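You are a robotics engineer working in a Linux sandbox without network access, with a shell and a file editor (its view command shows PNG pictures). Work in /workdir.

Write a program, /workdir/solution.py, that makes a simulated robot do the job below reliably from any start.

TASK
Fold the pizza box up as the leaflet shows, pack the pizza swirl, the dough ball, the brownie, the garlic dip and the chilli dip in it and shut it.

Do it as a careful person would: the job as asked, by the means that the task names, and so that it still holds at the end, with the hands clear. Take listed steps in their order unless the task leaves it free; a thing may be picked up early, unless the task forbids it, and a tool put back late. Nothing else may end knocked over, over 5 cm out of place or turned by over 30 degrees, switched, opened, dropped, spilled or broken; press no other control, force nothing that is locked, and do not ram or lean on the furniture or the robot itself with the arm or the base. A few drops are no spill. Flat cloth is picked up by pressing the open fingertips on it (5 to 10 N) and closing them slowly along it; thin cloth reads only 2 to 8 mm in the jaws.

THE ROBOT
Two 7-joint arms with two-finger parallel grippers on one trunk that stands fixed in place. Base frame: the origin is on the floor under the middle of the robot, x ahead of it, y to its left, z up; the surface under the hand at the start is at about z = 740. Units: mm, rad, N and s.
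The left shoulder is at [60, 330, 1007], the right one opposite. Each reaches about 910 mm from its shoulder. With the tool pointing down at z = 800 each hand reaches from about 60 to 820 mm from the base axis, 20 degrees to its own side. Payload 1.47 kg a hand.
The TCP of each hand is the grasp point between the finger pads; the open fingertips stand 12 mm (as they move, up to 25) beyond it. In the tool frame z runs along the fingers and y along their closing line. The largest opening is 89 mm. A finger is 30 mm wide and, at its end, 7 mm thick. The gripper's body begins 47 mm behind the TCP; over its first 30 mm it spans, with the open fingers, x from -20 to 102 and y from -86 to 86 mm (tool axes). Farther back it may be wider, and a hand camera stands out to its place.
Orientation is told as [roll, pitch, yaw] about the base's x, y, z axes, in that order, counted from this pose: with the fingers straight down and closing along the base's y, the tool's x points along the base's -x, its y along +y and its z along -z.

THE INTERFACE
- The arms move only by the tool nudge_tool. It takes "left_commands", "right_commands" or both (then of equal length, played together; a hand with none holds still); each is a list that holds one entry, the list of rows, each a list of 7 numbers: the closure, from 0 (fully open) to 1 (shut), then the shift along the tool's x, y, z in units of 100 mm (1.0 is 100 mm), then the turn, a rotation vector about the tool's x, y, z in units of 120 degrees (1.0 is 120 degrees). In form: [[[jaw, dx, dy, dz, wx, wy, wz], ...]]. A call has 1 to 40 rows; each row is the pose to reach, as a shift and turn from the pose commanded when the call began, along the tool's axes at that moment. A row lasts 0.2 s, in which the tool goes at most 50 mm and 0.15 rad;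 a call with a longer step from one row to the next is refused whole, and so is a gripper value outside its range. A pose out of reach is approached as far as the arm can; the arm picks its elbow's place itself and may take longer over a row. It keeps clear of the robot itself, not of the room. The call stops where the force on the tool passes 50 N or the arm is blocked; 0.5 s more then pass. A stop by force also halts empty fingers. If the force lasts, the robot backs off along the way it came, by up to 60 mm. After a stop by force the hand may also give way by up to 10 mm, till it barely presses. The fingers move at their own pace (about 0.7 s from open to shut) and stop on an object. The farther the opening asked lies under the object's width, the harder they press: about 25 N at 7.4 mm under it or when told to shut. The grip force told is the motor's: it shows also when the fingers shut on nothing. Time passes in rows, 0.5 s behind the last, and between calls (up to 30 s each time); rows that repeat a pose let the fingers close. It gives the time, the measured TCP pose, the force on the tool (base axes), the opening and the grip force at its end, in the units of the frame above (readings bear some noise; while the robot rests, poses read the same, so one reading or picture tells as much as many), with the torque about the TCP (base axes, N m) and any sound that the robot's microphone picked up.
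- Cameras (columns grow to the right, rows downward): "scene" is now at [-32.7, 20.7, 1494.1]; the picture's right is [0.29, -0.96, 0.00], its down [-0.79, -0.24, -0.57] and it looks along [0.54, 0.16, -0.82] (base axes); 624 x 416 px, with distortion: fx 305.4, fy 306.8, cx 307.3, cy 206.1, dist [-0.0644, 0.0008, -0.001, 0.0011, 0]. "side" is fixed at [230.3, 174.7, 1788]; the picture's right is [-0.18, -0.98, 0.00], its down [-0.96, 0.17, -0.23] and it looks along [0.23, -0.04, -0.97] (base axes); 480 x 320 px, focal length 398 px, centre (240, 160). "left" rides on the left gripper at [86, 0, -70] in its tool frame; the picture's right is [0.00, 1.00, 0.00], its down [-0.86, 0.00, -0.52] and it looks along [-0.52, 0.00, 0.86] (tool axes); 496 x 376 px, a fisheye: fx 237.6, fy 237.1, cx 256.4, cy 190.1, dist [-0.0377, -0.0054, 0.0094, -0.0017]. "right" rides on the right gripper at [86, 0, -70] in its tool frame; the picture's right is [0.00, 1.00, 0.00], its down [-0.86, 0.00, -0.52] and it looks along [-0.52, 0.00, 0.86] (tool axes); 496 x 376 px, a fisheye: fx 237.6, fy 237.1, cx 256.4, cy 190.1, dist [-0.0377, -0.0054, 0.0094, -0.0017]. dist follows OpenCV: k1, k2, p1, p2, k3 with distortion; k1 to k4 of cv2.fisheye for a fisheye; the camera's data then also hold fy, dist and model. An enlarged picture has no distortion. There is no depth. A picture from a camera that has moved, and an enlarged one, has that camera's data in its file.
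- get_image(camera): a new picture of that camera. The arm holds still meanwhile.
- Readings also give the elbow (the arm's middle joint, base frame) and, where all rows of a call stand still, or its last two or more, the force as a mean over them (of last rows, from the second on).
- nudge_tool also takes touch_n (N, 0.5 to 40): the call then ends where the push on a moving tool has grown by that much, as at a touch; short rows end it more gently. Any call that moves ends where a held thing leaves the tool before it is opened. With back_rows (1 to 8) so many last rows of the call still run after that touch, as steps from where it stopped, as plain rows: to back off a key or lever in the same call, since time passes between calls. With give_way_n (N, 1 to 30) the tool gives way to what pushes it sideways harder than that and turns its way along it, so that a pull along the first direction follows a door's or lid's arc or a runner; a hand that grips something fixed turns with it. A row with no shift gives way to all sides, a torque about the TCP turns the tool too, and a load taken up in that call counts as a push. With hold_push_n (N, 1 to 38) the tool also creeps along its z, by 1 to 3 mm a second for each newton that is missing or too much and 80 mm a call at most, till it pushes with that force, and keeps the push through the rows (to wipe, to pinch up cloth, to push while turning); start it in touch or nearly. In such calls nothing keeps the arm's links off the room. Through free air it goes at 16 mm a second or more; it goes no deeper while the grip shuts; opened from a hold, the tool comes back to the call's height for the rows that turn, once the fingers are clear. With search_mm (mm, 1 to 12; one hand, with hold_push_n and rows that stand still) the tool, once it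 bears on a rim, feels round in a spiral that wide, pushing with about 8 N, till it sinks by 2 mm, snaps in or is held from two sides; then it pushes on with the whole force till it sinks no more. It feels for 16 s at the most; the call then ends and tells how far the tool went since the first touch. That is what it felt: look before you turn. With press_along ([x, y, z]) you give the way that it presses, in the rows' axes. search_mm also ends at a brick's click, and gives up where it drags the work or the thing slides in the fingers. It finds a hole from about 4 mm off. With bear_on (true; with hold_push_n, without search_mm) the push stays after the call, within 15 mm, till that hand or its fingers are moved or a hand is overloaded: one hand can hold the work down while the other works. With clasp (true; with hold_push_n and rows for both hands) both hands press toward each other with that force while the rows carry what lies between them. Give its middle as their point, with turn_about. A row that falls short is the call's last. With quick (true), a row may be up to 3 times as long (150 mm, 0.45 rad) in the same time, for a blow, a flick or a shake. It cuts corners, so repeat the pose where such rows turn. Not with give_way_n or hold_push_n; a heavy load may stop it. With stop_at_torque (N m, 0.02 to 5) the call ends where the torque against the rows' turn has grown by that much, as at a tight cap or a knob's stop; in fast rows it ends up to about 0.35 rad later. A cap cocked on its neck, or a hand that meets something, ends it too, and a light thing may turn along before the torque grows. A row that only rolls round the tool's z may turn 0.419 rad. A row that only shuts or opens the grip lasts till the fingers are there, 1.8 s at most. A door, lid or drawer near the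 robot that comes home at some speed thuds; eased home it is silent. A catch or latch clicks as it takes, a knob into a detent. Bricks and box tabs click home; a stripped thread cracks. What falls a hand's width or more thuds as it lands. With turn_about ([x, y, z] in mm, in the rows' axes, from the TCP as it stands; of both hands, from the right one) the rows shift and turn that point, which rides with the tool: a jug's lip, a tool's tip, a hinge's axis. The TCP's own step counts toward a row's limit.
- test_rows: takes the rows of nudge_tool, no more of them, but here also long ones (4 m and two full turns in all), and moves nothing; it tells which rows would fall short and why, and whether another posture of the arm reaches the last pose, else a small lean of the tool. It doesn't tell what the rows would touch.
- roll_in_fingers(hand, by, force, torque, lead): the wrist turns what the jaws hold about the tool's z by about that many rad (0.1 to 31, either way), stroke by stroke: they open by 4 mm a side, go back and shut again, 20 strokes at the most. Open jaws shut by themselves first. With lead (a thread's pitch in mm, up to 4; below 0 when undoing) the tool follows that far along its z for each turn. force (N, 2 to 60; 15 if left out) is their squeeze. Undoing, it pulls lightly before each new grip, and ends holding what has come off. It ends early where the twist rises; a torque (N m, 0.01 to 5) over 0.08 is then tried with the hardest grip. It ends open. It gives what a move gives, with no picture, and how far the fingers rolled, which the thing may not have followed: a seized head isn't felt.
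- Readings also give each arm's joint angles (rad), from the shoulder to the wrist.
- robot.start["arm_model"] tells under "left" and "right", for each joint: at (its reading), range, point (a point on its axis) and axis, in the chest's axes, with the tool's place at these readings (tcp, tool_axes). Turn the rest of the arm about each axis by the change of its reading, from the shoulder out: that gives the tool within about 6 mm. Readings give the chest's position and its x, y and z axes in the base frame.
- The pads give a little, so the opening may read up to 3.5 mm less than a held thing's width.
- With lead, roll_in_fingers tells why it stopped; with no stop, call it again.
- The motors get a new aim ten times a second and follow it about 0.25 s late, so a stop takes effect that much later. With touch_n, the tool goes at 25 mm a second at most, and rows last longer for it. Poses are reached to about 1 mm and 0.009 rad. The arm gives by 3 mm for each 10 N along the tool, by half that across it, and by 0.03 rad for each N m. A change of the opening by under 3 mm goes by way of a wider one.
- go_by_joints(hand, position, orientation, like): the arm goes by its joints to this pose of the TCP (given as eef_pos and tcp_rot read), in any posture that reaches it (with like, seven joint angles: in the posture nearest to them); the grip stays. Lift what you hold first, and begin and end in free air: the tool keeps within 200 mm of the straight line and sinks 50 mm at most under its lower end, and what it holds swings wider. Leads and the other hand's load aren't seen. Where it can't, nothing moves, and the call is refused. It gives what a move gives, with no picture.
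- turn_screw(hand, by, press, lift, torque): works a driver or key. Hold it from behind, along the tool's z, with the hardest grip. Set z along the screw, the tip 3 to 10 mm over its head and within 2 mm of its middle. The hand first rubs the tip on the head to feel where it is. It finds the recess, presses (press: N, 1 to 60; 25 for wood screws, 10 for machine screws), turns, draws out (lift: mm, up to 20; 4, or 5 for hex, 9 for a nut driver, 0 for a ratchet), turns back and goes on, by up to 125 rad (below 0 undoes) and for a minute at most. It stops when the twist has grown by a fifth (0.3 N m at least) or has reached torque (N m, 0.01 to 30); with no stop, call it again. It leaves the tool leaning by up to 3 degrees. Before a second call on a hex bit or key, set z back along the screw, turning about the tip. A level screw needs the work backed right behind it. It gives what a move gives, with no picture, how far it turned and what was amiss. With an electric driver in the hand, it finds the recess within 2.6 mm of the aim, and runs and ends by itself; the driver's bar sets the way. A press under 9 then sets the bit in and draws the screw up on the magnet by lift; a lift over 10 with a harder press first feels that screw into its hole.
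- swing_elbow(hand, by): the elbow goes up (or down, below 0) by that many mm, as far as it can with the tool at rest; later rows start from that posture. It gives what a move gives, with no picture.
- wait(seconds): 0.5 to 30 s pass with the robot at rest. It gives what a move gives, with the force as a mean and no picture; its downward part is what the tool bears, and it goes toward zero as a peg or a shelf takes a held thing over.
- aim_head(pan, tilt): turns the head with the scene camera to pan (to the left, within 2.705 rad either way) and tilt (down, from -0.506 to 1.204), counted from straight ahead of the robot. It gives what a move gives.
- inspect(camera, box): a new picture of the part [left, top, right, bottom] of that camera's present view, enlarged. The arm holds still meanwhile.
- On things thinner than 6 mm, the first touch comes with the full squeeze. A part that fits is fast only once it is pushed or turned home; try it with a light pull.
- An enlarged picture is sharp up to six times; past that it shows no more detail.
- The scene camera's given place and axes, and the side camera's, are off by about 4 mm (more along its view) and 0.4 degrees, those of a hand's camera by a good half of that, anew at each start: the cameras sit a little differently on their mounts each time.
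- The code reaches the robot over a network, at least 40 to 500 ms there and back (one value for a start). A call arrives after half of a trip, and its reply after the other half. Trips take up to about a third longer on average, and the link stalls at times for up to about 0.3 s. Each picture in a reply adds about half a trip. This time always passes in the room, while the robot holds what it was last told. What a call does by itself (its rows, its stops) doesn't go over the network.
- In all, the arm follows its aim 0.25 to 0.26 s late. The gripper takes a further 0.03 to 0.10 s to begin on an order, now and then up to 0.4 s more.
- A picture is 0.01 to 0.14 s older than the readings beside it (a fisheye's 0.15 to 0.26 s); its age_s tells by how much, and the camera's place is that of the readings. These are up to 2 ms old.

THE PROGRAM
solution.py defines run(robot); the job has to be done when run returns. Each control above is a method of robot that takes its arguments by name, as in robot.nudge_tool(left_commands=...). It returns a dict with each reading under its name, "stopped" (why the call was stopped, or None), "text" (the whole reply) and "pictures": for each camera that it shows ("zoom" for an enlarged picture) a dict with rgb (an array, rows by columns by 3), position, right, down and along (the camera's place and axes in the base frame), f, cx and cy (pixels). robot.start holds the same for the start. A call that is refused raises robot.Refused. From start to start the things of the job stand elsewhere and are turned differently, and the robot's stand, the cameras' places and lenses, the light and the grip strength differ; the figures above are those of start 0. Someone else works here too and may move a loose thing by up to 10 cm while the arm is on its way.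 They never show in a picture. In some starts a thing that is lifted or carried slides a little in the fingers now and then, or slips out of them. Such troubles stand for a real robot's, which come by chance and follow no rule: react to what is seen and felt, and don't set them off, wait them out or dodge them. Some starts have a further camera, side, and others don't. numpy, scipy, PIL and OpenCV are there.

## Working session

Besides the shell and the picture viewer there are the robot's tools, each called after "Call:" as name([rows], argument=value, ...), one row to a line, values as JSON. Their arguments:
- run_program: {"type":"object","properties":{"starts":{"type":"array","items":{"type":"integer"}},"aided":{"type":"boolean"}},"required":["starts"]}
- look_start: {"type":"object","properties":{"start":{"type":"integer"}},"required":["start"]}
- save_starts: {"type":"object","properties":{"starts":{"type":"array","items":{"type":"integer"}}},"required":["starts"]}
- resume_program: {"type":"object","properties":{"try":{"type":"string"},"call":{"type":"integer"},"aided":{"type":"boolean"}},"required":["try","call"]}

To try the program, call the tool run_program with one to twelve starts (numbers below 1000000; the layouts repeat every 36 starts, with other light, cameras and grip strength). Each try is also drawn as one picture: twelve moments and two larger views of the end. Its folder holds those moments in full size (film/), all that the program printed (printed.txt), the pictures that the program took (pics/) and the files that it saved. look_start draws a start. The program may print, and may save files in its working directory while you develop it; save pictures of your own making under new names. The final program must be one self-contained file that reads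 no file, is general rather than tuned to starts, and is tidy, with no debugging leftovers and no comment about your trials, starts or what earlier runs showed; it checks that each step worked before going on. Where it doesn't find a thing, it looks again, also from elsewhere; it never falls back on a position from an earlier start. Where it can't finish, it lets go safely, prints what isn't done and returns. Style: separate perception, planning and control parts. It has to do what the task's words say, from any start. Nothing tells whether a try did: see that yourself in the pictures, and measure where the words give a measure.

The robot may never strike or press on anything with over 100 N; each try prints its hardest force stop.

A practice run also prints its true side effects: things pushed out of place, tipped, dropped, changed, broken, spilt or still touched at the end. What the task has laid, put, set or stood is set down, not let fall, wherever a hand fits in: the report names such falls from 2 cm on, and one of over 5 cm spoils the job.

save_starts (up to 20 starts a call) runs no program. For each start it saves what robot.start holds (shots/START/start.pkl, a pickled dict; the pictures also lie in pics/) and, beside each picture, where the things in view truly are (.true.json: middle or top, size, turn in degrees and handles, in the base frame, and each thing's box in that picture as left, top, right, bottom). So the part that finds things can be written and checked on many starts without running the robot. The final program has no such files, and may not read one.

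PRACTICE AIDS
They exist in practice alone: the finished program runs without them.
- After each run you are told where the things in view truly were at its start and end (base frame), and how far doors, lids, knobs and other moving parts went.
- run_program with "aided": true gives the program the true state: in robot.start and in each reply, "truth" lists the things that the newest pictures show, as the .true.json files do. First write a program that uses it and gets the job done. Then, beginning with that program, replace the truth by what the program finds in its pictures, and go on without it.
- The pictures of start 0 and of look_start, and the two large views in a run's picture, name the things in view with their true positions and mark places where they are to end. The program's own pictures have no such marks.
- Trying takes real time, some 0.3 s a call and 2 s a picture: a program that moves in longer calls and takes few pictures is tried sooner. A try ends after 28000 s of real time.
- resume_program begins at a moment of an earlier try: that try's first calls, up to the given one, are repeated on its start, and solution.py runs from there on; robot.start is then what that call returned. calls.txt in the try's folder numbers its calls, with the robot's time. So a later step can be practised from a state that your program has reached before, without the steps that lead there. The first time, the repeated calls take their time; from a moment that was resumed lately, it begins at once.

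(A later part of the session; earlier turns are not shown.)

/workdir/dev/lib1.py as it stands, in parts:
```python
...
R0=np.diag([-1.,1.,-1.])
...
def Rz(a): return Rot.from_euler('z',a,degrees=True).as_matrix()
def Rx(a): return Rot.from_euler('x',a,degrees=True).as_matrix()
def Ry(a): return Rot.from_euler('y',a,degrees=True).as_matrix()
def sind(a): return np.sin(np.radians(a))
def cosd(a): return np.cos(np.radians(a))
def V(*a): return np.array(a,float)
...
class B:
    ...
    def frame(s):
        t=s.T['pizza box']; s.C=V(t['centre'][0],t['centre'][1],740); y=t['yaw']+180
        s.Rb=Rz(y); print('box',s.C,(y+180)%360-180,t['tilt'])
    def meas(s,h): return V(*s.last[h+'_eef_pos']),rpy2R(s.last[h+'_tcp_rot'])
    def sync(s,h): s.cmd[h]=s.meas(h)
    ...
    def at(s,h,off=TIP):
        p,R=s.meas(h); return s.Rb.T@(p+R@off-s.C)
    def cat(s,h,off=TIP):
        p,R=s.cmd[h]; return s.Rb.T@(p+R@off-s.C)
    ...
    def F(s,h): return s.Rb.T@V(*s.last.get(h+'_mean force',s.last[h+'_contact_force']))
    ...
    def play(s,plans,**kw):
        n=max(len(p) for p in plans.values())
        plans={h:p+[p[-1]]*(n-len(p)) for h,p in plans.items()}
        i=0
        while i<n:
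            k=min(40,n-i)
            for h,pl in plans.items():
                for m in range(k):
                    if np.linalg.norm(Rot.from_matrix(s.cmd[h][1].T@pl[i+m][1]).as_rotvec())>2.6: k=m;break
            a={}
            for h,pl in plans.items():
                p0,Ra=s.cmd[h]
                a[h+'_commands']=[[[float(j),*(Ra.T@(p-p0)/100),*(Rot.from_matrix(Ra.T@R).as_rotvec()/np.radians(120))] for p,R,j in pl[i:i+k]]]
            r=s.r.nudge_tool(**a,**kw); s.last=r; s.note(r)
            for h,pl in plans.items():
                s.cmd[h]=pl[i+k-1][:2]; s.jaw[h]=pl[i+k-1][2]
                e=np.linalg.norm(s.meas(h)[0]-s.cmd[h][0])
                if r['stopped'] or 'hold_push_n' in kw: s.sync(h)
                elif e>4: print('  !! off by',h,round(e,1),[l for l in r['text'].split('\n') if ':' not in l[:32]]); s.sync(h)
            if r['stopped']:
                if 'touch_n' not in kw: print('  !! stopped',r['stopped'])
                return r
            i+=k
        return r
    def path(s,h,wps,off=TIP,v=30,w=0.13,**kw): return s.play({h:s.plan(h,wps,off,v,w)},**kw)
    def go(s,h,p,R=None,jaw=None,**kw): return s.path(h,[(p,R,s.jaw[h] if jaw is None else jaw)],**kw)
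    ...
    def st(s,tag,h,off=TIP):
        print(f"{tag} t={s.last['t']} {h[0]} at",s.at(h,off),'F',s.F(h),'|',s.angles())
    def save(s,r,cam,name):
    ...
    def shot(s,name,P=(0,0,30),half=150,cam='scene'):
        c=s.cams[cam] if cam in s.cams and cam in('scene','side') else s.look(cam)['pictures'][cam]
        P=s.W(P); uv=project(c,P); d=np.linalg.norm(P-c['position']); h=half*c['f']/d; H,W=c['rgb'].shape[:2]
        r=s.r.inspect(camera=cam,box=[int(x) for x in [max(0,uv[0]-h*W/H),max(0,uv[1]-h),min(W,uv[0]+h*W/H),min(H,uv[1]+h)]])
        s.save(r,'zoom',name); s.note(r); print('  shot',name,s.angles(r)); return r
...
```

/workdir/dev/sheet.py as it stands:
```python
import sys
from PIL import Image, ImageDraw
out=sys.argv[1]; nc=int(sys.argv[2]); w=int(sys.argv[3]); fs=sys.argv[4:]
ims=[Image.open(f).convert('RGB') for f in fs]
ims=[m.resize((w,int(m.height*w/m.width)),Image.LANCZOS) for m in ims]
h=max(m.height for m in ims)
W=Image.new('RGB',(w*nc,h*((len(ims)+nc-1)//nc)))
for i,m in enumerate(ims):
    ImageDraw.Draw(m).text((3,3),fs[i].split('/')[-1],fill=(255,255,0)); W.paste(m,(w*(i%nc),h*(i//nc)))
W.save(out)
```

Call:
run_program(starts=[20], aided=true)

```text
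start 20: the program ran to its end; ended at 76 s after 28 calls; force stops 0; side effects: pizza box is still touched; picture: runs/006_start20/film.png
truly, at the start (base frame, mm): pizza box middle [459.0, 193.0, 741.0], turned 171.0 degrees; pizza swirl middle [331.0, 505.0, 761.0], turned 92.0 degrees; pizza box inside top [459.0, 191.0, 743.0], turned 171.0 degrees; dough ball middle [426.0, 508.0, 764.0], turned 132.0 degrees; brownie middle [521.0, 512.0, 760.0], turned 100.0 degrees; garlic dip middle [375.0, 585.0, 762.0], turned -88.0 degrees; chilli dip middle [471.0, 588.0, 762.0], turned -68.0 degrees; pizza box back wall middle [441.0, 71.0, 741.0], turned to -0.0 degrees (shut 90.0, open 0.0); pizza box left back ear middle [557.0, 54.0, 741.0], turned to 0.0 degrees (shut 90.0, open 0.0); pizza box lid middle [423.0, -46.0, 741.0], turned to 0.0 degrees (shut 90.0, open 0.0); pizza box right back ear middle [324.0, 90.0, 741.0], turned to 0.0 degrees (shut 90.0, open 0.0); pizza box left lid wing middle [529.0, -66.0, 741.0], turned to 0.0 degrees (shut 90.0, open 0.0); pizza box left side middle [576.0, 175.0, 741.0], turned to 0.0 degrees (shut 90.0, open 0.0); pizza box right lid wing middle [315.0, -33.0, 741.0], turned to 0.0 degrees (shut 90.0, open 0.0); pizza box right side middle [343.0, 211.0, 741.0], turned to 0.0 degrees (shut 90.0, open 0.0); pizza box lid flap middle [405.0, -158.0, 741.0], turned to 0.0 degrees (shut 90.0, open 0.0)
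truly, at the end (base frame, mm): pizza box middle [461.0, 191.0, 741.0], turned 171.0 degrees; pizza swirl middle [331.0, 505.0, 761.0], turned 92.0 degrees; pizza box inside top [461.0, 189.0, 743.0], turned 171.0 degrees; dough ball middle [426.0, 508.0, 764.0], turned 132.0 degrees; brownie middle [521.0, 512.0, 760.0], turned 100.0 degrees; garlic dip middle [375.0, 585.0, 762.0], turned -88.0 degrees; chilli dip middle [471.0, 588.0, 762.0], turned -68.0 degrees; pizza box front wall middle [480.0, 313.0, 741.0], turned to 0.0 degrees (shut 90.0, open 0.0); pizza box right side middle [344.0, 209.0, 741.0], turned to 0.0 degrees (shut 90.0, open 0.0); pizza box wall top middle [485.0, 342.0, 742.0], turned to -0.0 degrees (shut 90.0, open 0.0); pizza box right back ear middle [325.0, 88.0, 742.0], turned to 0.0 degrees (shut 90.0, open 0.0); pizza box left front ear middle [597.0, 293.0, 741.0], turned to 0.0 degrees (shut 90.0, open 0.0); pizza box inner wall middle [490.0, 371.0, 742.0], turned to -0.0 degrees (shut 90.0, open 0.0); pizza box left side middle [578.0, 172.0, 741.0], turned to 0.0 degrees (shut 90.0, open 0.0); pizza box right front ear middle [364.0, 330.0, 742.0], turned to 0.0 degrees (shut 90.0, open 0.0); pizza box back wall middle [442.0, 69.0, 741.0], turned to 0.0 degrees (shut 90.0, open 0.0)
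truly, parts that move: pizza box back wall turns from 90 (shut) to 0 (open) degrees: -0 at the start, -0 to -0 on the way, 0 at the end; pizza box left back ear turns from 90 (shut) to 0 (open) degrees: 0 at the start, 0 to 0 on the way, 0 at the end; pizza box lid turns from 90 (shut) to 0 (open) degrees: 0 at the start, 0 to 0 on the way, 0 at the end; pizza box right back ear turns from 90 (shut) to 0 (open) degrees: 0 at the start, 0 to 0 on the way, 0 at the end; pizza box left lid wing turns from 90 (shut) to 0 (open) degrees: 0 at the start, 0 to 0 on the way, 0 at the end; pizza box left side turns from 90 (shut) to 0 (open) degrees: 0 at the start, 0 to 0 on the way, 0 at the end; pizza box right lid wing turns from 90 (shut) to 0 (open) degrees: 0 at the start, 0 to 0 on the way, 0 at the end; pizza box right side turns from 90 (shut) to 0 (open) degrees: 0 at the start, 0 to 0 on the way, 0 at the end
 23.2
right_joint angles: [0.967, 0.124, 0.127, 1.901, -0.017, 1.119, -0.314]
right_elbow: [104.4, -254.1, 1291.2]
left joints allow a turn about the tool's z of: [6.283, -0.524]
chest position: [-0.1, 0.1, 1007.0]
chest axes: [[1.0, 0.0, 0.0003], [0.0, 1.0, 0.0], [-0.0003, 0.0, 1.0]]
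head pan, tilt: [0.459, 0.951]
[1.  0.  0.1]
stopped in row 12 (right hand): the force on the tool changed by as much as was asked; the commanded pose now lies on the row's line, as far along as the tool got
table t=17.4 r at [-156.4  -40.4    0.6] F [ 0.5 -0.1 -0.2] |  [([460.0, 192.0, 741.0], 171.0, 0)]
up t=18.4 r at [-154.8  -39.2    0.9] F [ 1.   1.4 -0.1] |  [([461.0, 192.0, 741.0], 171.0, 0)]
stopped in row 16 (right hand): the force on the tool changed by as much as was asked; the commanded pose now lies on the row's line, as far along as the tool got
edge t=22.4 r at [-140.6  -39.3    2.8] F [-0.3 -1.1  2.2] |  [([461.0, 191.0, 741.0], 171.0, 0)]
  shot s0  [([461.0, 191.0, 741.0], 171.0, 0)]
a3 t=24.2 r at [-140.5  -39.8    2.8] F [-0.2  1.5  1.9] |  [([461.0, 191.0, 741.0], 171.0, 0)]
a6 t=25.8 r at [-139.8  -40.2    3.7] F [0.1 0.2 0. ] |  [([461.0, 191.0, 741.0], 171.0, 0)]
a10 t=27.3 r at [-140.6  -40.2    7.5] F [ 0.2 -0.1 -0.1] |  [([461.0, 191.0, 741.0], 171.0, 0)]
a15 t=29.1 r at [-139.1  -41.1   12.2] F [ 0.1 -0.  -0.3] |  [([461.0, 191.0, 741.0], 171.0, 0)]
  shot s1  [([461.0, 191.0, 741.0], 171.0, 0)]
30 t=31.5 r at [-129.1  -40.5   19.2] F [-0.2  0.1 -0.2] |  [([461.0, 191.0, 741.0], 171.0, 0)]
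top45 t=33.9 r at [-122.   -40.7   28.7] F [0.1 0.  0.3] |  [([461.0, 191.0, 741.0], 171.0, 0)]
  shot t45  [([461.0, 191.0, 741.0], 171.0, 0)]
back45 t=37.2 r at [-130.8  -40.9   12.6] F [-0.1 -0.1  0.1] |  [([461.0, 191.0, 741.0], 171.0, 0)]
  shot b45  [([461.0, 191.0, 741.0], 171.0, 0)]
top60 t=40.9 r at [-114.2  -40.3   34.7] F [ 0.   0.1 -0. ] |  [([461.0, 191.0, 741.0], 171.0, 0)]
  shot t60  [([461.0, 191.0, 741.0], 171.0, 0)]
back60 t=44.8 r at [-132.2  -41.8   11.9] F [-0.2  0.1  0.2] |  [([461.0, 191.0, 741.0], 171.0, 0)]
  shot b60  [([461.0, 191.0, 741.0], 171.0, 0)]
top90 t=49.8 r at [-94.  -40.4  42.1] F [-0.1 -0.2 -0.1] |  [([461.0, 191.0, 741.0], 171.0, 0)]
  shot t90  [([461.0, 191.0, 741.0], 171.0, 0)]
back90 t=54.8 r at [-131.2  -41.2   13. ] F [-0.1  0.2 -0.2] |  [([461.0, 191.0, 741.0], 171.0, 0)]
  shot b90  [([461.0, 191.0, 741.0], 171.0, 0)]
wait t=76.1 r at [-131.2  -41.3   12.9] F [-0.  -0.   0.1] |  [([461.0, 191.0, 741.0], 171.0, 0)]
```

```bash
cd /workdir; head -8 runs/006_start20/printed.txt | cut -c1-400; python3 dev/sheet.py v.png 2 624 runs/006_start20/s[01].png
```

```text
box [459. 193. 740.] -9.0 0
stopped in row 13 (left hand): the force on the tool changed by as much as was asked; the commanded pose now lies on the row's line, as far along as the tool got
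touch t=10.2 l at [30.5 71.   4.6] F [1.4 0.6 1.7] |  [([460.0, 193.0, 741.0], 171.0, 0)]
bear t=12.0 l at [31.3 69.6  3.1] F [-3.9  3.4 12.7] |  [([460.0, 192.0, 741.0], 171.0, 0)]
 -0.05]
right_wrist_torque: [-0.02, 0.01, 0.01]
right_width: 0.0
right_finger_force: 23.2
```

View /workdir/v.png

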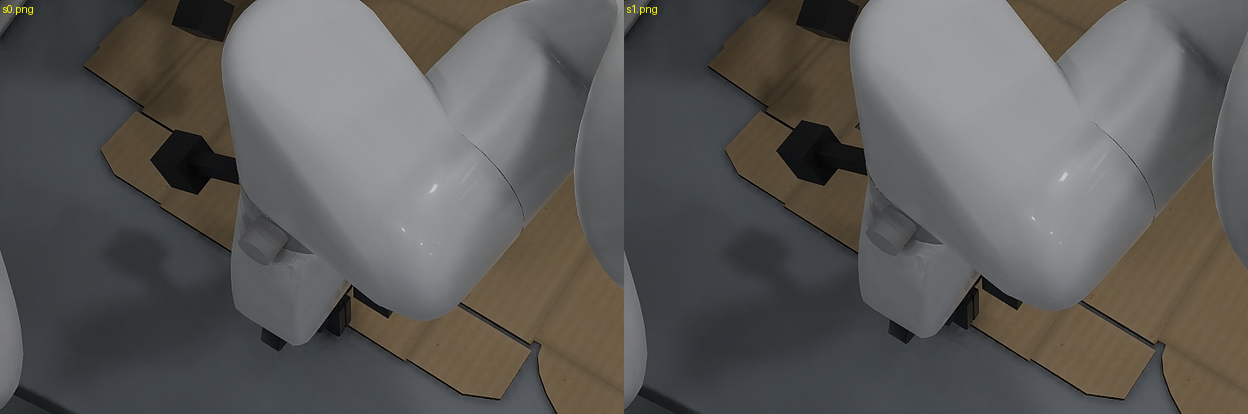

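```bash
cd /workdir; python3 - <<'E'
s=open('dev/lib1.py').read()
s=s.replace("""                s.cmd[h]=pl[i+k-1][:2]; s.jaw[h]=pl[i+k-1][2]
                e=np.linalg.norm(s.meas(h)[0]-s.cmd[h][0])
                if r['stopped'] or 'hold_push_n' in kw: s.sync(h)
""","""                old=s.cmd[h]
                s.cmd[h]=pl[i+k-1][:2]; s.jaw[h]=pl[i+k-1][2]
                e=np.linalg.norm(s.meas(h)[0]-s.cmd[h][0])
                if r['stopped'] and 'row\\'s line' in r['stopped']:
                    seq=[old]+[x[:2] for x in pl[i:i+k]]; m=s.meas(h)[0]; best=None
                    for (pa,Ra),(pb,Rb) in zip(seq,seq[1:]):
                        d=pb-pa; t=np.clip((m-pa)@d/max(d@d,1e-9),0,1); e=np.linalg.norm(pa+t*d-m)
                        if best is None or e<best[0]: best=(e,pa+t*d,Ra@Rot.from_rotvec(t*Rot.from_matrix(Ra.T@Rb).as_rotvec()).as_matrix())
                    s.cmd[h]=best[1:]
                elif r['stopped'] or 'hold_push_n' in kw: s.sync(h)
""")
s=s.replace("""s.at(h,off),'F',""","""s.at(h,off),'cmd',s.cat(h,off),'F',""")
open('dev/lib1.py','w').write(s)
E
cat > dev/e1.py <<'E'
def run(robot):
    b=B(robot); b.frame()
    RL=Rx(-25)@R0
    b.go('right',(-150,-100,200),Rz(-90)@R0,0)
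    b.go('left',(30,70,30),RL,1)
    r=b.go('left',(30,70,-5),touch_n=4,v=5); b.st('touch','left')
    r=b.path('left',[(None,)]*5,hold_push_n=20,bear_on=True); b.st('bear','left')
    RR=Ry(-8)@Rz(-90)@R0
    E=V(0,-44.5,12)
    b.go('right',(-155,-40,15),RR,off=E)
    r=b.go('right',(-155,-40,-5),off=E,touch_n=3,v=2); b.st('table','right',E)
    z=b.cat('right',E)[2]-1
    b.go('right',(-155,-40,z),off=E); b.st('down','right',E)
    for x in [-148,-145,-143,-142,-141]:
        b.path('right',[((x,-40,z),)]*3,off=E,v=2); b.st(f'x{x}','right',E)
        if b.F('right')[0]<-7: break
    rad=-91.5-x
    b.shot('s0',(-100,0,20),130)
    for a in [3,6,10,15]:
        b.path('right',[((-91.5-rad*cosd(a),-40,z+rad*sind(a)),)]*3,off=E,v=2); b.st(f'a{a}','right',E)
    b.shot('s1',(-100,0,20),130)
    def arcp(a,r=42): return (-91.5-r*cosd(a)-1.5*sind(a),-40,1.5+r*sind(a)-1.5*cosd(a))
    b.path('right',[(arcp(15,48),),(arcp(20,44),),(arcp(30),)],off=E,v=3); b.st('30','right',E)
    for top in [45,60,90]:
        b.path('right',[(arcp(a),) for a in range(30,top+1,5)]+[(None,)]*4,off=E,v=5); b.st(f'top{top}','right',E)
        b.shot(f't{top}',(-100,0,20),130)
        b.path('right',[(arcp(a),) for a in range(top,19,-5)]+[(None,)]*4,off=E,v=5); b.st(f'back{top}','right',E)
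    b.last=robot.wait(seconds=10); b.st('wait','right',E)
E
cat dev/lib1.py dev/e1.py > solution.py
```

```text
(no output)
```

Call:
run_program(starts=[20], aided=true)

```text
start 20: the program ran to its end; ended at 68 s after 29 calls; force stops 0; side effects: pizza box is still touched; picture: runs/007_start20/film.png
truly, at the start (base frame, mm): pizza box middle [459.0, 193.0, 741.0], turned 171.0 degrees; pizza swirl middle [331.0, 505.0, 761.0], turned 92.0 degrees; pizza box inside top [459.0, 191.0, 743.0], turned 171.0 degrees; dough ball middle [426.0, 508.0, 764.0], turned 132.0 degrees; brownie middle [521.0, 512.0, 760.0], turned 100.0 degrees; garlic dip middle [375.0, 585.0, 762.0], turned -88.0 degrees; chilli dip middle [471.0, 588.0, 762.0], turned -68.0 degrees; pizza box back wall middle [441.0, 71.0, 741.0], turned to -0.0 degrees (shut 90.0, open 0.0); pizza box left back ear middle [557.0, 54.0, 741.0], turned to 0.0 degrees (shut 90.0, open 0.0); pizza box lid middle [423.0, -46.0, 741.0], turned to 0.0 degrees (shut 90.0, open 0.0); pizza box right back ear middle [324.0, 90.0, 741.0], turned to 0.0 degrees (shut 90.0, open 0.0); pizza box left lid wing middle [529.0, -66.0, 741.0], turned to 0.0 degrees (shut 90.0, open 0.0); pizza box left side middle [576.0, 175.0, 741.0], turned to 0.0 degrees (shut 90.0, open 0.0); pizza box right lid wing middle [315.0, -33.0, 741.0], turned to 0.0 degrees (shut 90.0, open 0.0); pizza box right side middle [343.0, 211.0, 741.0], turned to 0.0 degrees (shut 90.0, open 0.0); pizza box lid flap middle [405.0, -158.0, 741.0], turned to 0.0 degrees (shut 90.0, open 0.0)
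truly, at the end (base frame, mm): pizza box middle [462.0, 191.0, 741.0], turned 171.0 degrees; pizza swirl middle [331.0, 505.0, 761.0], turned 92.0 degrees; pizza box inside top [461.0, 189.0, 743.0], turned 171.0 degrees; dough ball middle [426.0, 508.0, 764.0], turned 132.0 degrees; brownie middle [521.0, 512.0, 760.0], turned 100.0 degrees; garlic dip middle [375.0, 585.0, 762.0], turned -88.0 degrees; chilli dip middle [471.0, 588.0, 762.0], turned -68.0 degrees; pizza box right side middle [345.0, 209.0, 742.0], turned to 1.2 degrees (shut 90.0, open 0.0); pizza box front wall middle [480.0, 313.0, 741.0], turned to 0.0 degrees (shut 90.0, open 0.0); pizza box wall top middle [485.0, 342.0, 742.0], turned to -0.0 degrees (shut 90.0, open 0.0); pizza box right back ear middle [326.0, 88.0, 742.0], turned to -0.0 degrees (shut 90.0, open 0.0); pizza box left front ear middle [597.0, 294.0, 742.0], turned to 0.0 degrees (shut 90.0, open 0.0); pizza box inner wall middle [489.0, 371.0, 742.0], turned to -0.0 degrees (shut 90.0, open 0.0); pizza box left side middle [578.0, 173.0, 741.0], turned to 0.0 degrees (shut 90.0, open 0.0); pizza box back wall middle [443.0, 69.0, 741.0], turned to 0.0 degrees (shut 90.0, open 0.0); pizza box right front ear middle [364.0, 330.0, 742.0], turned to 0.0 degrees (shut 90.0, open 0.0)
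truly, parts that move: pizza box back wall turns from 90 (shut) to 0 (open) degrees: -0 at the start, -0 to -0 on the way, 0 at the end; pizza box left back ear turns from 90 (shut) to 0 (open) degrees: 0 at the start, 0 to 0 on the way, 0 at the end; pizza box lid turns from 90 (shut) to 0 (open) degrees: 0 at the start, 0 to 0 on the way, 0 at the end; pizza box right back ear turns from 90 (shut) to 0 (open) degrees: 0 at the start, 0 to 0 on the way, -0 at the end; pizza box left lid wing turns from 90 (shut) to 0 (open) degrees: 0 at the start, 0 to 0 on the way, 0 at the end; pizza box left side turns from 90 (shut) to 0 (open) degrees: 0 at the start, 0 to 0 on the way, 0 at the end; pizza box right lid wing turns from 90 (shut) to 0 (open) degrees: 0 at the start, 0 to 0 on the way, 0 at the end; pizza box right side turns from 90 (shut) to 0 (open) degrees: 0 at the start, 0 to 1.3 on the way, 1.2 at the end
([460.0, 192.0, 741.0], 171.0, 0)]
x-148 t=19.9 r at [-148.3  -40.1    0.9] cmd [-148.   -40.    -0.1] F [-1.9 -1.3  3.9] |  [([460.0, 192.0, 741.0], 171.0, 0)]
x-145 t=21.4 r at [-146.6  -40.4    0.9] cmd [-145.   -40.    -0.1] F [-2.1 -0.6  3.8] |  [([460.0, 192.0, 741.0], 171.0, 0)]
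x-143 t=22.8 r at [-144.4  -39.9    0.9] cmd [-143.   -40.    -0.1] F [-2.4 -0.9  4.7] |  [([460.0, 192.0, 741.0], 171.0, 0)]
x-142 t=24.2 r at [-144.4  -39.9    0.9] cmd [-142.   -40.    -0.1] F [-2.7 -0.7  4.6] |  [([460.0, 192.0, 741.0], 171.0, 0)]
x-141 t=25.5 r at [-142.5  -40.2    0.9] cmd [-141.   -40.    -0.1] F [-1.9  0.   3.2] |  [([460.0, 192.0, 741.0], 171.0, 0)]
  shot s0  [([460.0, 192.0, 741.0], 171.0, 0)]
a3 t=27.7 r at [-141.6  -41.2    1.2] cmd [-140.9  -40.     2.5] F [-1.6 -0.3 -0.8] |  [([461.0, 191.0, 741.0], 171.0, 0)]
a6 t=29.3 r at [-141.5  -40.6    4.9] cmd [-140.7  -40.     5.1] F [0.1 0.1 0.1] | Rside=1 [([461.0, 191.0, 741.0], 171.0, 0)]
a10 t=30.8 r at [-141.2  -40.1    8.5] cmd [-140.2  -40.     8.5] F [ 0.1  0.  -0. ] | Rside=1 [([461.0, 191.0, 741.0], 171.0, 0)]
a15 t=32.6 r at [-139.3  -40.6   12.5] cmd [-139.3  -40.    12.7] F [-0.1  0.3 -0.1] | Rside=1 [([461.0, 191.0, 741.0], 171.0, 0)]
  shot s1 Rside=1 [([461.0, 191.0, 741.0], 171.0, 0)]
30 t=35.1 r at [-128.6  -40.8   20.6] cmd [-128.6  -40.    21.2] F [ 0.7  0.8 -0.4] | Rside=1 [([461.0, 191.0, 741.0], 171.0, 0)]
top45 t=37.4 r at [-121.9  -41.    29.3] cmd [-122.3  -40.    30.1] F [ 0.   0.1 -0. ] | Rside=1 [([461.0, 191.0, 741.0], 171.0, 0)]
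  shot t45 Rside=1 [([461.0, 191.0, 741.0], 171.0, 0)]
back45 t=40.8 r at [-131.6  -40.2   14.2] cmd [-131.5  -40.    14.5] F [-0.  -0.1  0.2] | Rside=1 [([461.0, 191.0, 741.0], 171.0, 0)]
top60 t=44.0 r at [-114.3  -40.8   36.3] cmd [-113.8  -40.    37.1] F [-0.1  0.  -0.1] | Rside=1 [([461.0, 191.0, 741.0], 171.0, 0)]
  shot t60 Rside=1 [([461.0, 191.0, 741.0], 171.0, 0)]
back60 t=48.0 r at [-132.   -40.2   14.7] cmd [-131.5  -40.    14.5] F [-0.2  0.1  0.1] | Rside=1 [([461.0, 191.0, 741.0], 171.0, 0)]
top90 t=52.4 r at [-94.2 -41.   42.5] cmd [-93.  -40.   43.5] F [-0.   0.2  0.2] | Rside=1 [([461.0, 191.0, 741.0], 171.0, 0)]
  shot t90 Rside=1 [([461.0, 191.0, 741.0], 171.0, 0)]
back90 t=57.5 r at [-132.3  -40.6   13.7] cmd [-131.5  -40.    14.5] F [ 0.3  0.1 -0.1] | Rside=1 [([461.0, 191.0, 741.0], 171.0, 0)]
wait t=68.3 r at [-132.3  -40.6   13.7] cmd [-131.5  -40.    14.5] F [ 0.1 -0.   0. ] | Rside=1 [([462.0, 191.0, 741.0], 171.0, 0)]
```

```bash
cd /workdir; cat > dev/e1.py <<'E'
def run(robot):
    b=B(robot); b.frame()
    RL=Rx(-15)@R0
    b.go('right',(-150,-100,200),Rz(-90)@R0,0)
    b.go('left',(30,70,30),RL,1)
    r=b.go('left',(30,70,-5),touch_n=4,v=5); b.st('touch','left')
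    p=b.cat('left'); b.go('left',p+V(0,0,-6),v=2); b.st('bear','left')
    RR=Ry(-8)@Rz(-90)@R0
    E=V(0,-44.5,12)
    b.go('right',(-155,-40,15),RR,off=E)
    r=b.go('right',(-155,-40,-5),off=E,touch_n=3,v=2); b.st('table','right',E)
    z=b.cat('right',E)[2]-0.5
    b.go('right',(-152,-40,z),off=E); b.st('down','right',E)
    r=b.go('right',(-132,-40,z),off=E,touch_n=6,v=1); print(r['stopped']); b.st('edge','right',E); print(b.F('left'))
    x=b.cat('right',E)[0]
    if b.F('right')[0]>-7: x+=1
    b.go('right',(x,-40,z),off=E);b.st('edge','right',E)
    rad=-91.5-x
    for a in [3,6,10,15]:
        b.path('right',[((-91.5-rad*cosd(a),-40,z+rad*sind(a)),)]*3,off=E,v=2); b.st(f'a{a}','right',E)
    b.shot('s1',(-100,0,20),130)
    def arcp(a,r=42): return (-90-r*cosd(a)-1.5*sind(a),-40,1.5+r*sind(a)-1.5*cosd(a))
    b.path('right',[(arcp(15,48),),(arcp(20,44),),(arcp(30),)],off=E,v=3); b.st('30','right',E)
    for top in [45,60,90]:
        b.path('right',[(arcp(a),) for a in range(30,top+1,5)]+[(None,)]*4,off=E,v=5); b.st(f'top{top}','right',E)
        b.path('right',[(arcp(a),) for a in range(top,19,-5)]+[(None,)]*4,off=E,v=5); b.st(f'back{top}','right',E)
    b.last=robot.wait(seconds=10); b.st('wait','right',E)
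    b.shot('s2',(-100,0,20),130)
E
cat dev/lib1.py dev/e1.py > solution.py
```

```text
(no output)
```

Call:
run_program(starts=[20], aided=true)

```text
start 20: the program ran to its end; ended at 63 s after 23 calls; force stops 0; side effects: pizza box is still touched; picture: runs/008_start20/film.png
truly, at the start (base frame, mm): pizza box middle [459.0, 193.0, 741.0], turned 171.0 degrees; pizza swirl middle [331.0, 505.0, 761.0], turned 92.0 degrees; pizza box inside top [459.0, 191.0, 743.0], turned 171.0 degrees; dough ball middle [426.0, 508.0, 764.0], turned 132.0 degrees; brownie middle [521.0, 512.0, 760.0], turned 100.0 degrees; garlic dip middle [375.0, 585.0, 762.0], turned -88.0 degrees; chilli dip middle [471.0, 588.0, 762.0], turned -68.0 degrees; pizza box back wall middle [441.0, 71.0, 741.0], turned to -0.0 degrees (shut 90.0, open 0.0); pizza box left back ear middle [557.0, 54.0, 741.0], turned to 0.0 degrees (shut 90.0, open 0.0); pizza box lid middle [423.0, -46.0, 741.0], turned to 0.0 degrees (shut 90.0, open 0.0); pizza box right back ear middle [324.0, 90.0, 741.0], turned to 0.0 degrees (shut 90.0, open 0.0); pizza box left lid wing middle [529.0, -66.0, 741.0], turned to 0.0 degrees (shut 90.0, open 0.0); pizza box left side middle [576.0, 175.0, 741.0], turned to 0.0 degrees (shut 90.0, open 0.0); pizza box right lid wing middle [315.0, -33.0, 741.0], turned to 0.0 degrees (shut 90.0, open 0.0); pizza box right side middle [343.0, 211.0, 741.0], turned to 0.0 degrees (shut 90.0, open 0.0); pizza box lid flap middle [405.0, -158.0, 741.0], turned to 0.0 degrees (shut 90.0, open 0.0)
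truly, at the end (base frame, mm): pizza box middle [463.0, 192.0, 741.0], turned 172.0 degrees; pizza swirl middle [331.0, 505.0, 761.0], turned 92.0 degrees; pizza box inside top [463.0, 191.0, 743.0], turned 172.0 degrees; dough ball middle [426.0, 508.0, 764.0], turned 132.0 degrees; brownie middle [521.0, 512.0, 760.0], turned 100.0 degrees; garlic dip middle [375.0, 585.0, 762.0], turned -88.0 degrees; chilli dip middle [471.0, 588.0, 762.0], turned -68.0 degrees; pizza box right side middle [347.0, 210.0, 741.0], turned to -0.0 degrees (shut 90.0, open 0.0); pizza box front wall middle [482.0, 314.0, 742.0], turned to 0.0 degrees (shut 90.0, open 0.0); pizza box wall top middle [486.0, 344.0, 742.0], turned to -0.0 degrees (shut 90.0, open 0.0); pizza box right back ear middle [329.0, 88.0, 742.0], turned to 0.0 degrees (shut 90.0, open 0.0); pizza box left front ear middle [598.0, 296.0, 742.0], turned to 0.0 degrees (shut 90.0, open 0.0); pizza box inner wall middle [490.0, 373.0, 742.0], turned to -0.0 degrees (shut 90.0, open 0.0); pizza box left side middle [580.0, 175.0, 742.0], turned to 0.0 degrees (shut 90.0, open 0.0); pizza box back wall middle [445.0, 70.0, 741.0], turned to -0.0 degrees (shut 90.0, open 0.0); pizza box right front ear middle [365.0, 331.0, 742.0], turned to 0.0 degrees (shut 90.0, open 0.0)
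truly, parts that move: pizza box back wall turns from 90 (shut) to 0 (open) degrees: -0 at the start, -0 to -0 on the way, -0 at the end; pizza box left back ear turns from 90 (shut) to 0 (open) degrees: 0 at the start, 0 to 0 on the way, 0 at the end; pizza box lid turns from 90 (shut) to 0 (open) degrees: 0 at the start, 0 to 0 on the way, 0 at the end; pizza box right back ear turns from 90 (shut) to 0 (open) degrees: 0 at the start, 0 to 0 on the way, 0 at the end; pizza box left lid wing turns from 90 (shut) to 0 (open) degrees: 0 at the start, 0 to 0 on the way, 0 at the end; pizza box left side turns from 90 (shut) to 0 (open) degrees: 0 at the start, 0 to 0 on the way, 0 at the end; pizza box right lid wing turns from 90 (shut) to 0 (open) degrees: 0 at the start, 0 to 0 on the way, 0 at the end; pizza box right side turns from 90 (shut) to 0 (open) degrees: 0 at the start, 0 to 0 on the way, -0 at the end
0.0, 193.0, 742.0], 171.0, 0)]
  !! off by left 5.0 ["left joints allow a turn about the tool's z of: [6.283, -0.349]"]
bear t=10.8 l at [29.7 70.   3. ] cmd [29.7 70.   3. ] F [-7.1  0.3 14.4] |  [([460.0, 193.0, 741.0], 171.0, 0)]
table t=16.1 r at [-156.4  -39.4    0.9] cmd [-155.   -40.     0.8] F [-0.3 -0.5  0.8] |  [([460.0, 193.0, 741.0], 171.0, 0)]
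down t=17.0 r at [-153.9  -38.7    1.2] cmd [-152.   -40.     0.3] F [-0.3  1.2  1.1] |  [([460.0, 193.0, 741.0], 171.0, 0)]
stopped in row 16 (right hand): the force on the tool changed by as much as was asked; the commanded pose now lies on the row's line, as far along as the tool got
edge t=21.0 r at [-139.9  -40.3    1. ] cmd [-139.8  -40.     0.3] F [-0.9  0.2  2.8] |  [([463.0, 192.0, 741.0], 172.0, 0)]
[-1.2  0.9  0.9]
edge t=22.0 r at [-139.9  -40.2    0.9] cmd [-138.8  -40.     0.3] F [-1.  -0.6  4.5] |  [([463.0, 192.0, 742.0], 172.0, 0)]
a3 t=23.5 r at [-140.3  -39.7    2.2] cmd [-138.7  -40.     2.8] F [-0.2  0.1  0.1] |  [([463.0, 192.0, 742.0], 172.0, 0)]
a6 t=25.1 r at [-139.9  -39.5    5.3] cmd [-138.5  -40.     5.3] F [-0.3  0.1 -0.1] |  [([463.0, 192.0, 742.0], 172.0, 0)]
a10 t=26.7 r at [-139.2  -39.3    7.3] cmd [-138.1  -40.     8.5] F [-0.3  0.1 -0. ] |  [([463.0, 192.0, 742.0], 172.0, 0)]
a15 t=28.4 r at [-139.   -39.4   12.6] cmd [-137.2  -40.    12.6] F [ 0.  -0.1 -0.2] |  [([463.0, 192.0, 742.0], 172.0, 0)]
  shot s1  [([463.0, 192.0, 742.0], 172.0, 0)]
30 t=30.9 r at [-127.5  -40.2   20.5] cmd [-127.1  -40.    21.2] F [-0.5  0.3  0. ] |  [([463.0, 192.0, 742.0], 172.0, 0)]
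top45 t=33.3 r at [-121.7  -39.2   29.8] cmd [-120.8  -40.    30.1] F [ 0.1 -0.2  0.1] |  [([463.0, 192.0, 742.0], 172.0, 0)]
back45 t=36.1 r at [-130.9  -40.1   14.5] cmd [-130.   -40.    14.5] F [ 0.3  0.1 -0. ] |  [([463.0, 192.0, 741.0], 172.0, 0)]
top60 t=39.2 r at [-112.8  -39.7   37.2] cmd [-112.3  -40.    37.1] F [ 0.  -0.1 -0.2] |  [([463.0, 192.0, 741.0], 172.0, 0)]
back60 t=42.6 r at [-130.9  -39.5   14.7] cmd [-130.   -40.    14.5] F [ 0.  -0.2  0.1] |  [([463.0, 192.0, 741.0], 172.0, 0)]
top90 t=47.0 r at [-93.1 -39.7  44. ] cmd [-91.5 -40.   43.5] F [0.  0.2 0.1] |  [([463.0, 192.0, 741.0], 172.0, 0)]
back90 t=51.6 r at [-130.8  -40.    14.7] cmd [-130.   -40.    14.5] F [ 0.   0.1 -0.1] |  [([463.0, 192.0, 741.0], 172.0, 0)]
wait t=62.3 r at [-130.7  -40.    14.7] cmd [-130.   -40.    14.5] F [-0.1 -0.   0. ] |  [([463.0, 192.0, 741.0], 172.0, 0)]
  shot s2  [([463.0, 192.0, 741.0], 172.0, 0)]
```

```bash
cd /workdir; python3 - <<'E'
s=open('dev/e1.py').read()
s=s.replace("""p=b.cat('left'); b.go('left',p+V(0,0,-6),v=2); b.st('bear','left')""","""r=b.path('left',[(None,)]*6,hold_push_n=25,bear_on=True,press_along=list(b.cmd['left'][1].T@V(0,0,-1))); b.st('bear','left')""")
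s=s.replace("""b.st(f'a{a}','right',E)""","""b.st(f'a{a}','right',E); print(b.F('left'))""")
open('dev/e1.py','w').write(s)
E
cat dev/lib1.py dev/e1.py > solution.py
```

```text
(no output)
```

Call:
run_program(starts=[20], aided=true)

```text
start 20: the program ran to its end; ended at 63 s after 23 calls; force stops 0; side effects: pizza box is still touched; picture: runs/009_start20/film.png
truly, at the start (base frame, mm): pizza box middle [459.0, 193.0, 741.0], turned 171.0 degrees; pizza swirl middle [331.0, 505.0, 761.0], turned 92.0 degrees; pizza box inside top [459.0, 191.0, 743.0], turned 171.0 degrees; dough ball middle [426.0, 508.0, 764.0], turned 132.0 degrees; brownie middle [521.0, 512.0, 760.0], turned 100.0 degrees; garlic dip middle [375.0, 585.0, 762.0], turned -88.0 degrees; chilli dip middle [471.0, 588.0, 762.0], turned -68.0 degrees; pizza box back wall middle [441.0, 71.0, 741.0], turned to -0.0 degrees (shut 90.0, open 0.0); pizza box left back ear middle [557.0, 54.0, 741.0], turned to 0.0 degrees (shut 90.0, open 0.0); pizza box lid middle [423.0, -46.0, 741.0], turned to 0.0 degrees (shut 90.0, open 0.0); pizza box right back ear middle [324.0, 90.0, 741.0], turned to 0.0 degrees (shut 90.0, open 0.0); pizza box left lid wing middle [529.0, -66.0, 741.0], turned to 0.0 degrees (shut 90.0, open 0.0); pizza box left side middle [576.0, 175.0, 741.0], turned to 0.0 degrees (shut 90.0, open 0.0); pizza box right lid wing middle [315.0, -33.0, 741.0], turned to 0.0 degrees (shut 90.0, open 0.0); pizza box right side middle [343.0, 211.0, 741.0], turned to 0.0 degrees (shut 90.0, open 0.0); pizza box lid flap middle [405.0, -158.0, 741.0], turned to 0.0 degrees (shut 90.0, open 0.0)
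truly, at the end (base frame, mm): pizza box middle [462.0, 193.0, 741.0], turned 171.0 degrees; pizza swirl middle [331.0, 505.0, 761.0], turned 92.0 degrees; pizza box inside top [461.0, 191.0, 743.0], turned 171.0 degrees; dough ball middle [426.0, 508.0, 764.0], turned 132.0 degrees; brownie middle [521.0, 512.0, 760.0], turned 100.0 degrees; garlic dip middle [375.0, 585.0, 762.0], turned -88.0 degrees; chilli dip middle [471.0, 588.0, 762.0], turned -68.0 degrees; pizza box right side middle [345.0, 211.0, 741.0], turned to 0.0 degrees (shut 90.0, open 0.0); pizza box front wall middle [481.0, 314.0, 741.0], turned to 0.0 degrees (shut 90.0, open 0.0); pizza box wall top middle [485.0, 344.0, 742.0], turned to -0.0 degrees (shut 90.0, open 0.0); pizza box right back ear middle [326.0, 90.0, 742.0], turned to -0.0 degrees (shut 90.0, open 0.0); pizza box left front ear middle [597.0, 295.0, 742.0], turned to 0.0 degrees (shut 90.0, open 0.0); pizza box inner wall middle [490.0, 373.0, 742.0], turned to -0.0 degrees (shut 90.0, open 0.0); pizza box left side middle [578.0, 174.0, 741.0], turned to 0.0 degrees (shut 90.0, open 0.0); pizza box back wall middle [442.0, 71.0, 741.0], turned to 0.0 degrees (shut 90.0, open 0.0); pizza box right front ear middle [364.0, 332.0, 741.0], turned to 0.0 degrees (shut 90.0, open 0.0)
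truly, parts that move: pizza box back wall turns from 90 (shut) to 0 (open) degrees: -0 at the start, -0 to -0 on the way, 0 at the end; pizza box left back ear turns from 90 (shut) to 0 (open) degrees: 0 at the start, 0 to 0 on the way, 0 at the end; pizza box lid turns from 90 (shut) to 0 (open) degrees: 0 at the start, 0 to 0 on the way, 0 at the end; pizza box right back ear turns from 90 (shut) to 0 (open) degrees: 0 at the start, 0 to 0 on the way, -0 at the end; pizza box left lid wing turns from 90 (shut) to 0 (open) degrees: 0 at the start, 0 to 0 on the way, 0 at the end; pizza box left side turns from 90 (shut) to 0 (open) degrees: 0 at the start, 0 to 0 on the way, 0 at the end; pizza box right lid wing turns from 90 (shut) to 0 (open) degrees: 0 at the start, 0 to 0 on the way, 0 at the end; pizza box right side turns from 90 (shut) to 0 (open) degrees: 0 at the start, 0 to 0 on the way, 0 at the end
0.   3.9] F [0.2 0.9 1.5] |  [([460.0, 193.0, 742.0], 171.0, 0)]
bear t=11.3 l at [30.  70.2  2.8] cmd [30.  70.2  2.8] F [-8.9  0.2 22. ] |  [([460.0, 193.0, 741.0], 171.0, 0)]
table t=16.3 r at [-155.9  -40.5    1. ] cmd [-155.   -40.     0.9] F [-0.6  0.3  0.3] |  [([460.0, 193.0, 741.0], 171.0, 0)]
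down t=18.0 r at [-153.   -40.3    0.7] cmd [-152.   -40.     0.4] F [-0.1  0.7  4.1] |  [([460.0, 193.0, 741.0], 171.0, 0)]
stopped in row 5 (right hand): the force on the tool changed by as much as was asked; the commanded pose now lies on the row's line, as far along as the tool got
edge t=19.8 r at [-151.   -40.6    0.9] cmd [-150.9  -40.     0.4] F [ 0.3 -0.7  1.5] |  [([460.0, 193.0, 741.0], 171.0, 0)]
[-7.8 -0.5 23.9]
edge t=20.8 r at [-151.5  -40.4    0.5] cmd [-149.9  -40.     0.4] F [-1.4 -2.9  3.7] |  [([460.0, 193.0, 741.0], 171.0, 0)]
a3 t=22.3 r at [-150.   -39.8    2. ] cmd [-149.8  -40.     3.5] F [-0.5  0.1  0.1] |  [([460.0, 193.0, 741.0], 171.0, 0)]
[-8.4 -0.2 24.9]
a6 t=23.9 r at [-150.4  -40.3    4.9] cmd [-149.6  -40.     6.5] F [-0.4  0.1 -0.3] |  [([460.0, 193.0, 741.0], 171.0, 0)]
[-8.1 -0.1 24.8]
a10 t=25.7 r at [-149.6  -40.6    8.6] cmd [-149.   -40.    10.6] F [ 0.2 -0.3  0. ] |  [([460.0, 193.0, 741.0], 171.0, 0)]
[-8.  -0.3 24.7]
a15 t=27.4 r at [-148.6  -40.2   13.7] cmd [-147.9  -40.    15.5] F [-0.1  0.  -0.1] |  [([461.0, 193.0, 741.0], 171.0, 0)]
[-7.8 -0.3 24.4]
  shot s1  [([461.0, 193.0, 741.0], 171.0, 0)]
30 t=30.6 r at [-127.4  -39.9   20. ] cmd [-127.1  -40.    21.2] F [1.1 0.7 0.3] |  [([461.0, 193.0, 741.0], 171.0, 0)]
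top45 t=32.9 r at [-121.   -40.4   28.5] cmd [-120.8  -40.    30.1] F [-0.1  0.1  0.1] |  [([461.0, 193.0, 741.0], 171.0, 0)]
back45 t=35.6 r at [-130.   -40.5   12.6] cmd [-130.   -40.    14.5] F [0.1 0.1 0.2] |  [([461.0, 193.0, 741.0], 171.0, 0)]
top60 t=38.8 r at [-113.8  -40.5   35.1] cmd [-112.3  -40.    37.1] F [ 0.  0. -0.] |  [([461.0, 193.0, 741.0], 171.0, 0)]
back60 t=42.1 r at [-130.   -40.8   13.3] cmd [-130.   -40.    14.5] F [ 0.1 -0.1  0. ] |  [([461.0, 193.0, 741.0], 171.0, 0)]
top90 t=46.7 r at [-91.8 -41.1  42.5] cmd [-91.5 -40.   43.5] F [-0.   0.1  0.1] |  [([461.0, 193.0, 741.0], 171.0, 0)]
back90 t=51.2 r at [-129.9  -40.3   14.1] cmd [-130.   -40.    14.5] F [-0. -0. -0.] |  [([461.0, 193.0, 741.0], 171.0, 0)]
wait t=62.0 r at [-129.9  -40.3   14.1] cmd [-130.   -40.    14.5] F [ 0. -0. -0.] |  [([462.0, 193.0, 741.0], 171.0, 0)]
  shot s2  [([462.0, 193.0, 741.0], 171.0, 0)]
```

```bash
cd /workdir; cat > dev/e1.py <<'E'
def run(robot):
    b=B(robot); b.frame()
    RL=Rx(-15)@R0
    b.go('right',(-150,-100,200),Rz(-90)@R0,0)
    b.go('left',(30,70,30),RL,1)
    r=b.go('left',(30,70,-5),touch_n=4,v=5); b.st('touch','left')
    p=b.cat('left')
    r=b.path('left',[(p+V(-0.2*i,0,0),) for i in range(7)],hold_push_n=25,bear_on=True,press_along=list(b.cmd['left'][1].T@V(0,0,-1))); b.st('bear','left')
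    RR=Ry(-8)@Rz(-90)@R0
    E=V(0,-44.5,12)
    b.go('right',(-152,-40,15),RR,off=E)
    r=b.go('right',(-152,-40,-5),off=E,touch_n=3,v=2); b.st('table','right',E)
    z=b.cat('right',E)[2]-0.5
    b.go('right',(-150,-40,z),off=E); b.st('down','right',E)
    al=list(b.cmd['right'][1].T@b.Rb@V(1,0,0))
    r=b.path('right',[(None,)]*8,hold_push_n=10,press_along=al); b.st('edge','right',E); print(b.F('left'),r['text'][:200])
    p=b.cat('right',E)
    r=b.path('right',[(p+V(0,0,12),)],off=E,v=1.5,hold_push_n=8,press_along=al); b.st('lift','right',E); print(b.F('left'))
    b.shot('s1',(-100,0,20),130)
    def arcp(a,r=42): return (-91.5-r*cosd(a)-1.5*sind(a),-40,1.5+r*sind(a)-1.5*cosd(a))
    b.path('right',[(arcp(15,48),),(arcp(20,44),),(arcp(30),)],off=E,v=3); b.st('30','right',E)
    for top in [45,60,90]:
        b.path('right',[(arcp(a),) for a in range(30,top+1,5)]+[(None,)]*4,off=E,v=5); b.st(f'top{top}','right',E)
        b.path('right',[(arcp(a),) for a in range(top,19,-5)]+[(None,)]*4,off=E,v=5); b.st(f'back{top}','right',E)
    b.last=robot.wait(seconds=10); b.st('wait','right',E)
    b.shot('s2',(-100,0,20),130)
E
cat dev/lib1.py dev/e1.py > solution.py
```

```text
(no output)
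```

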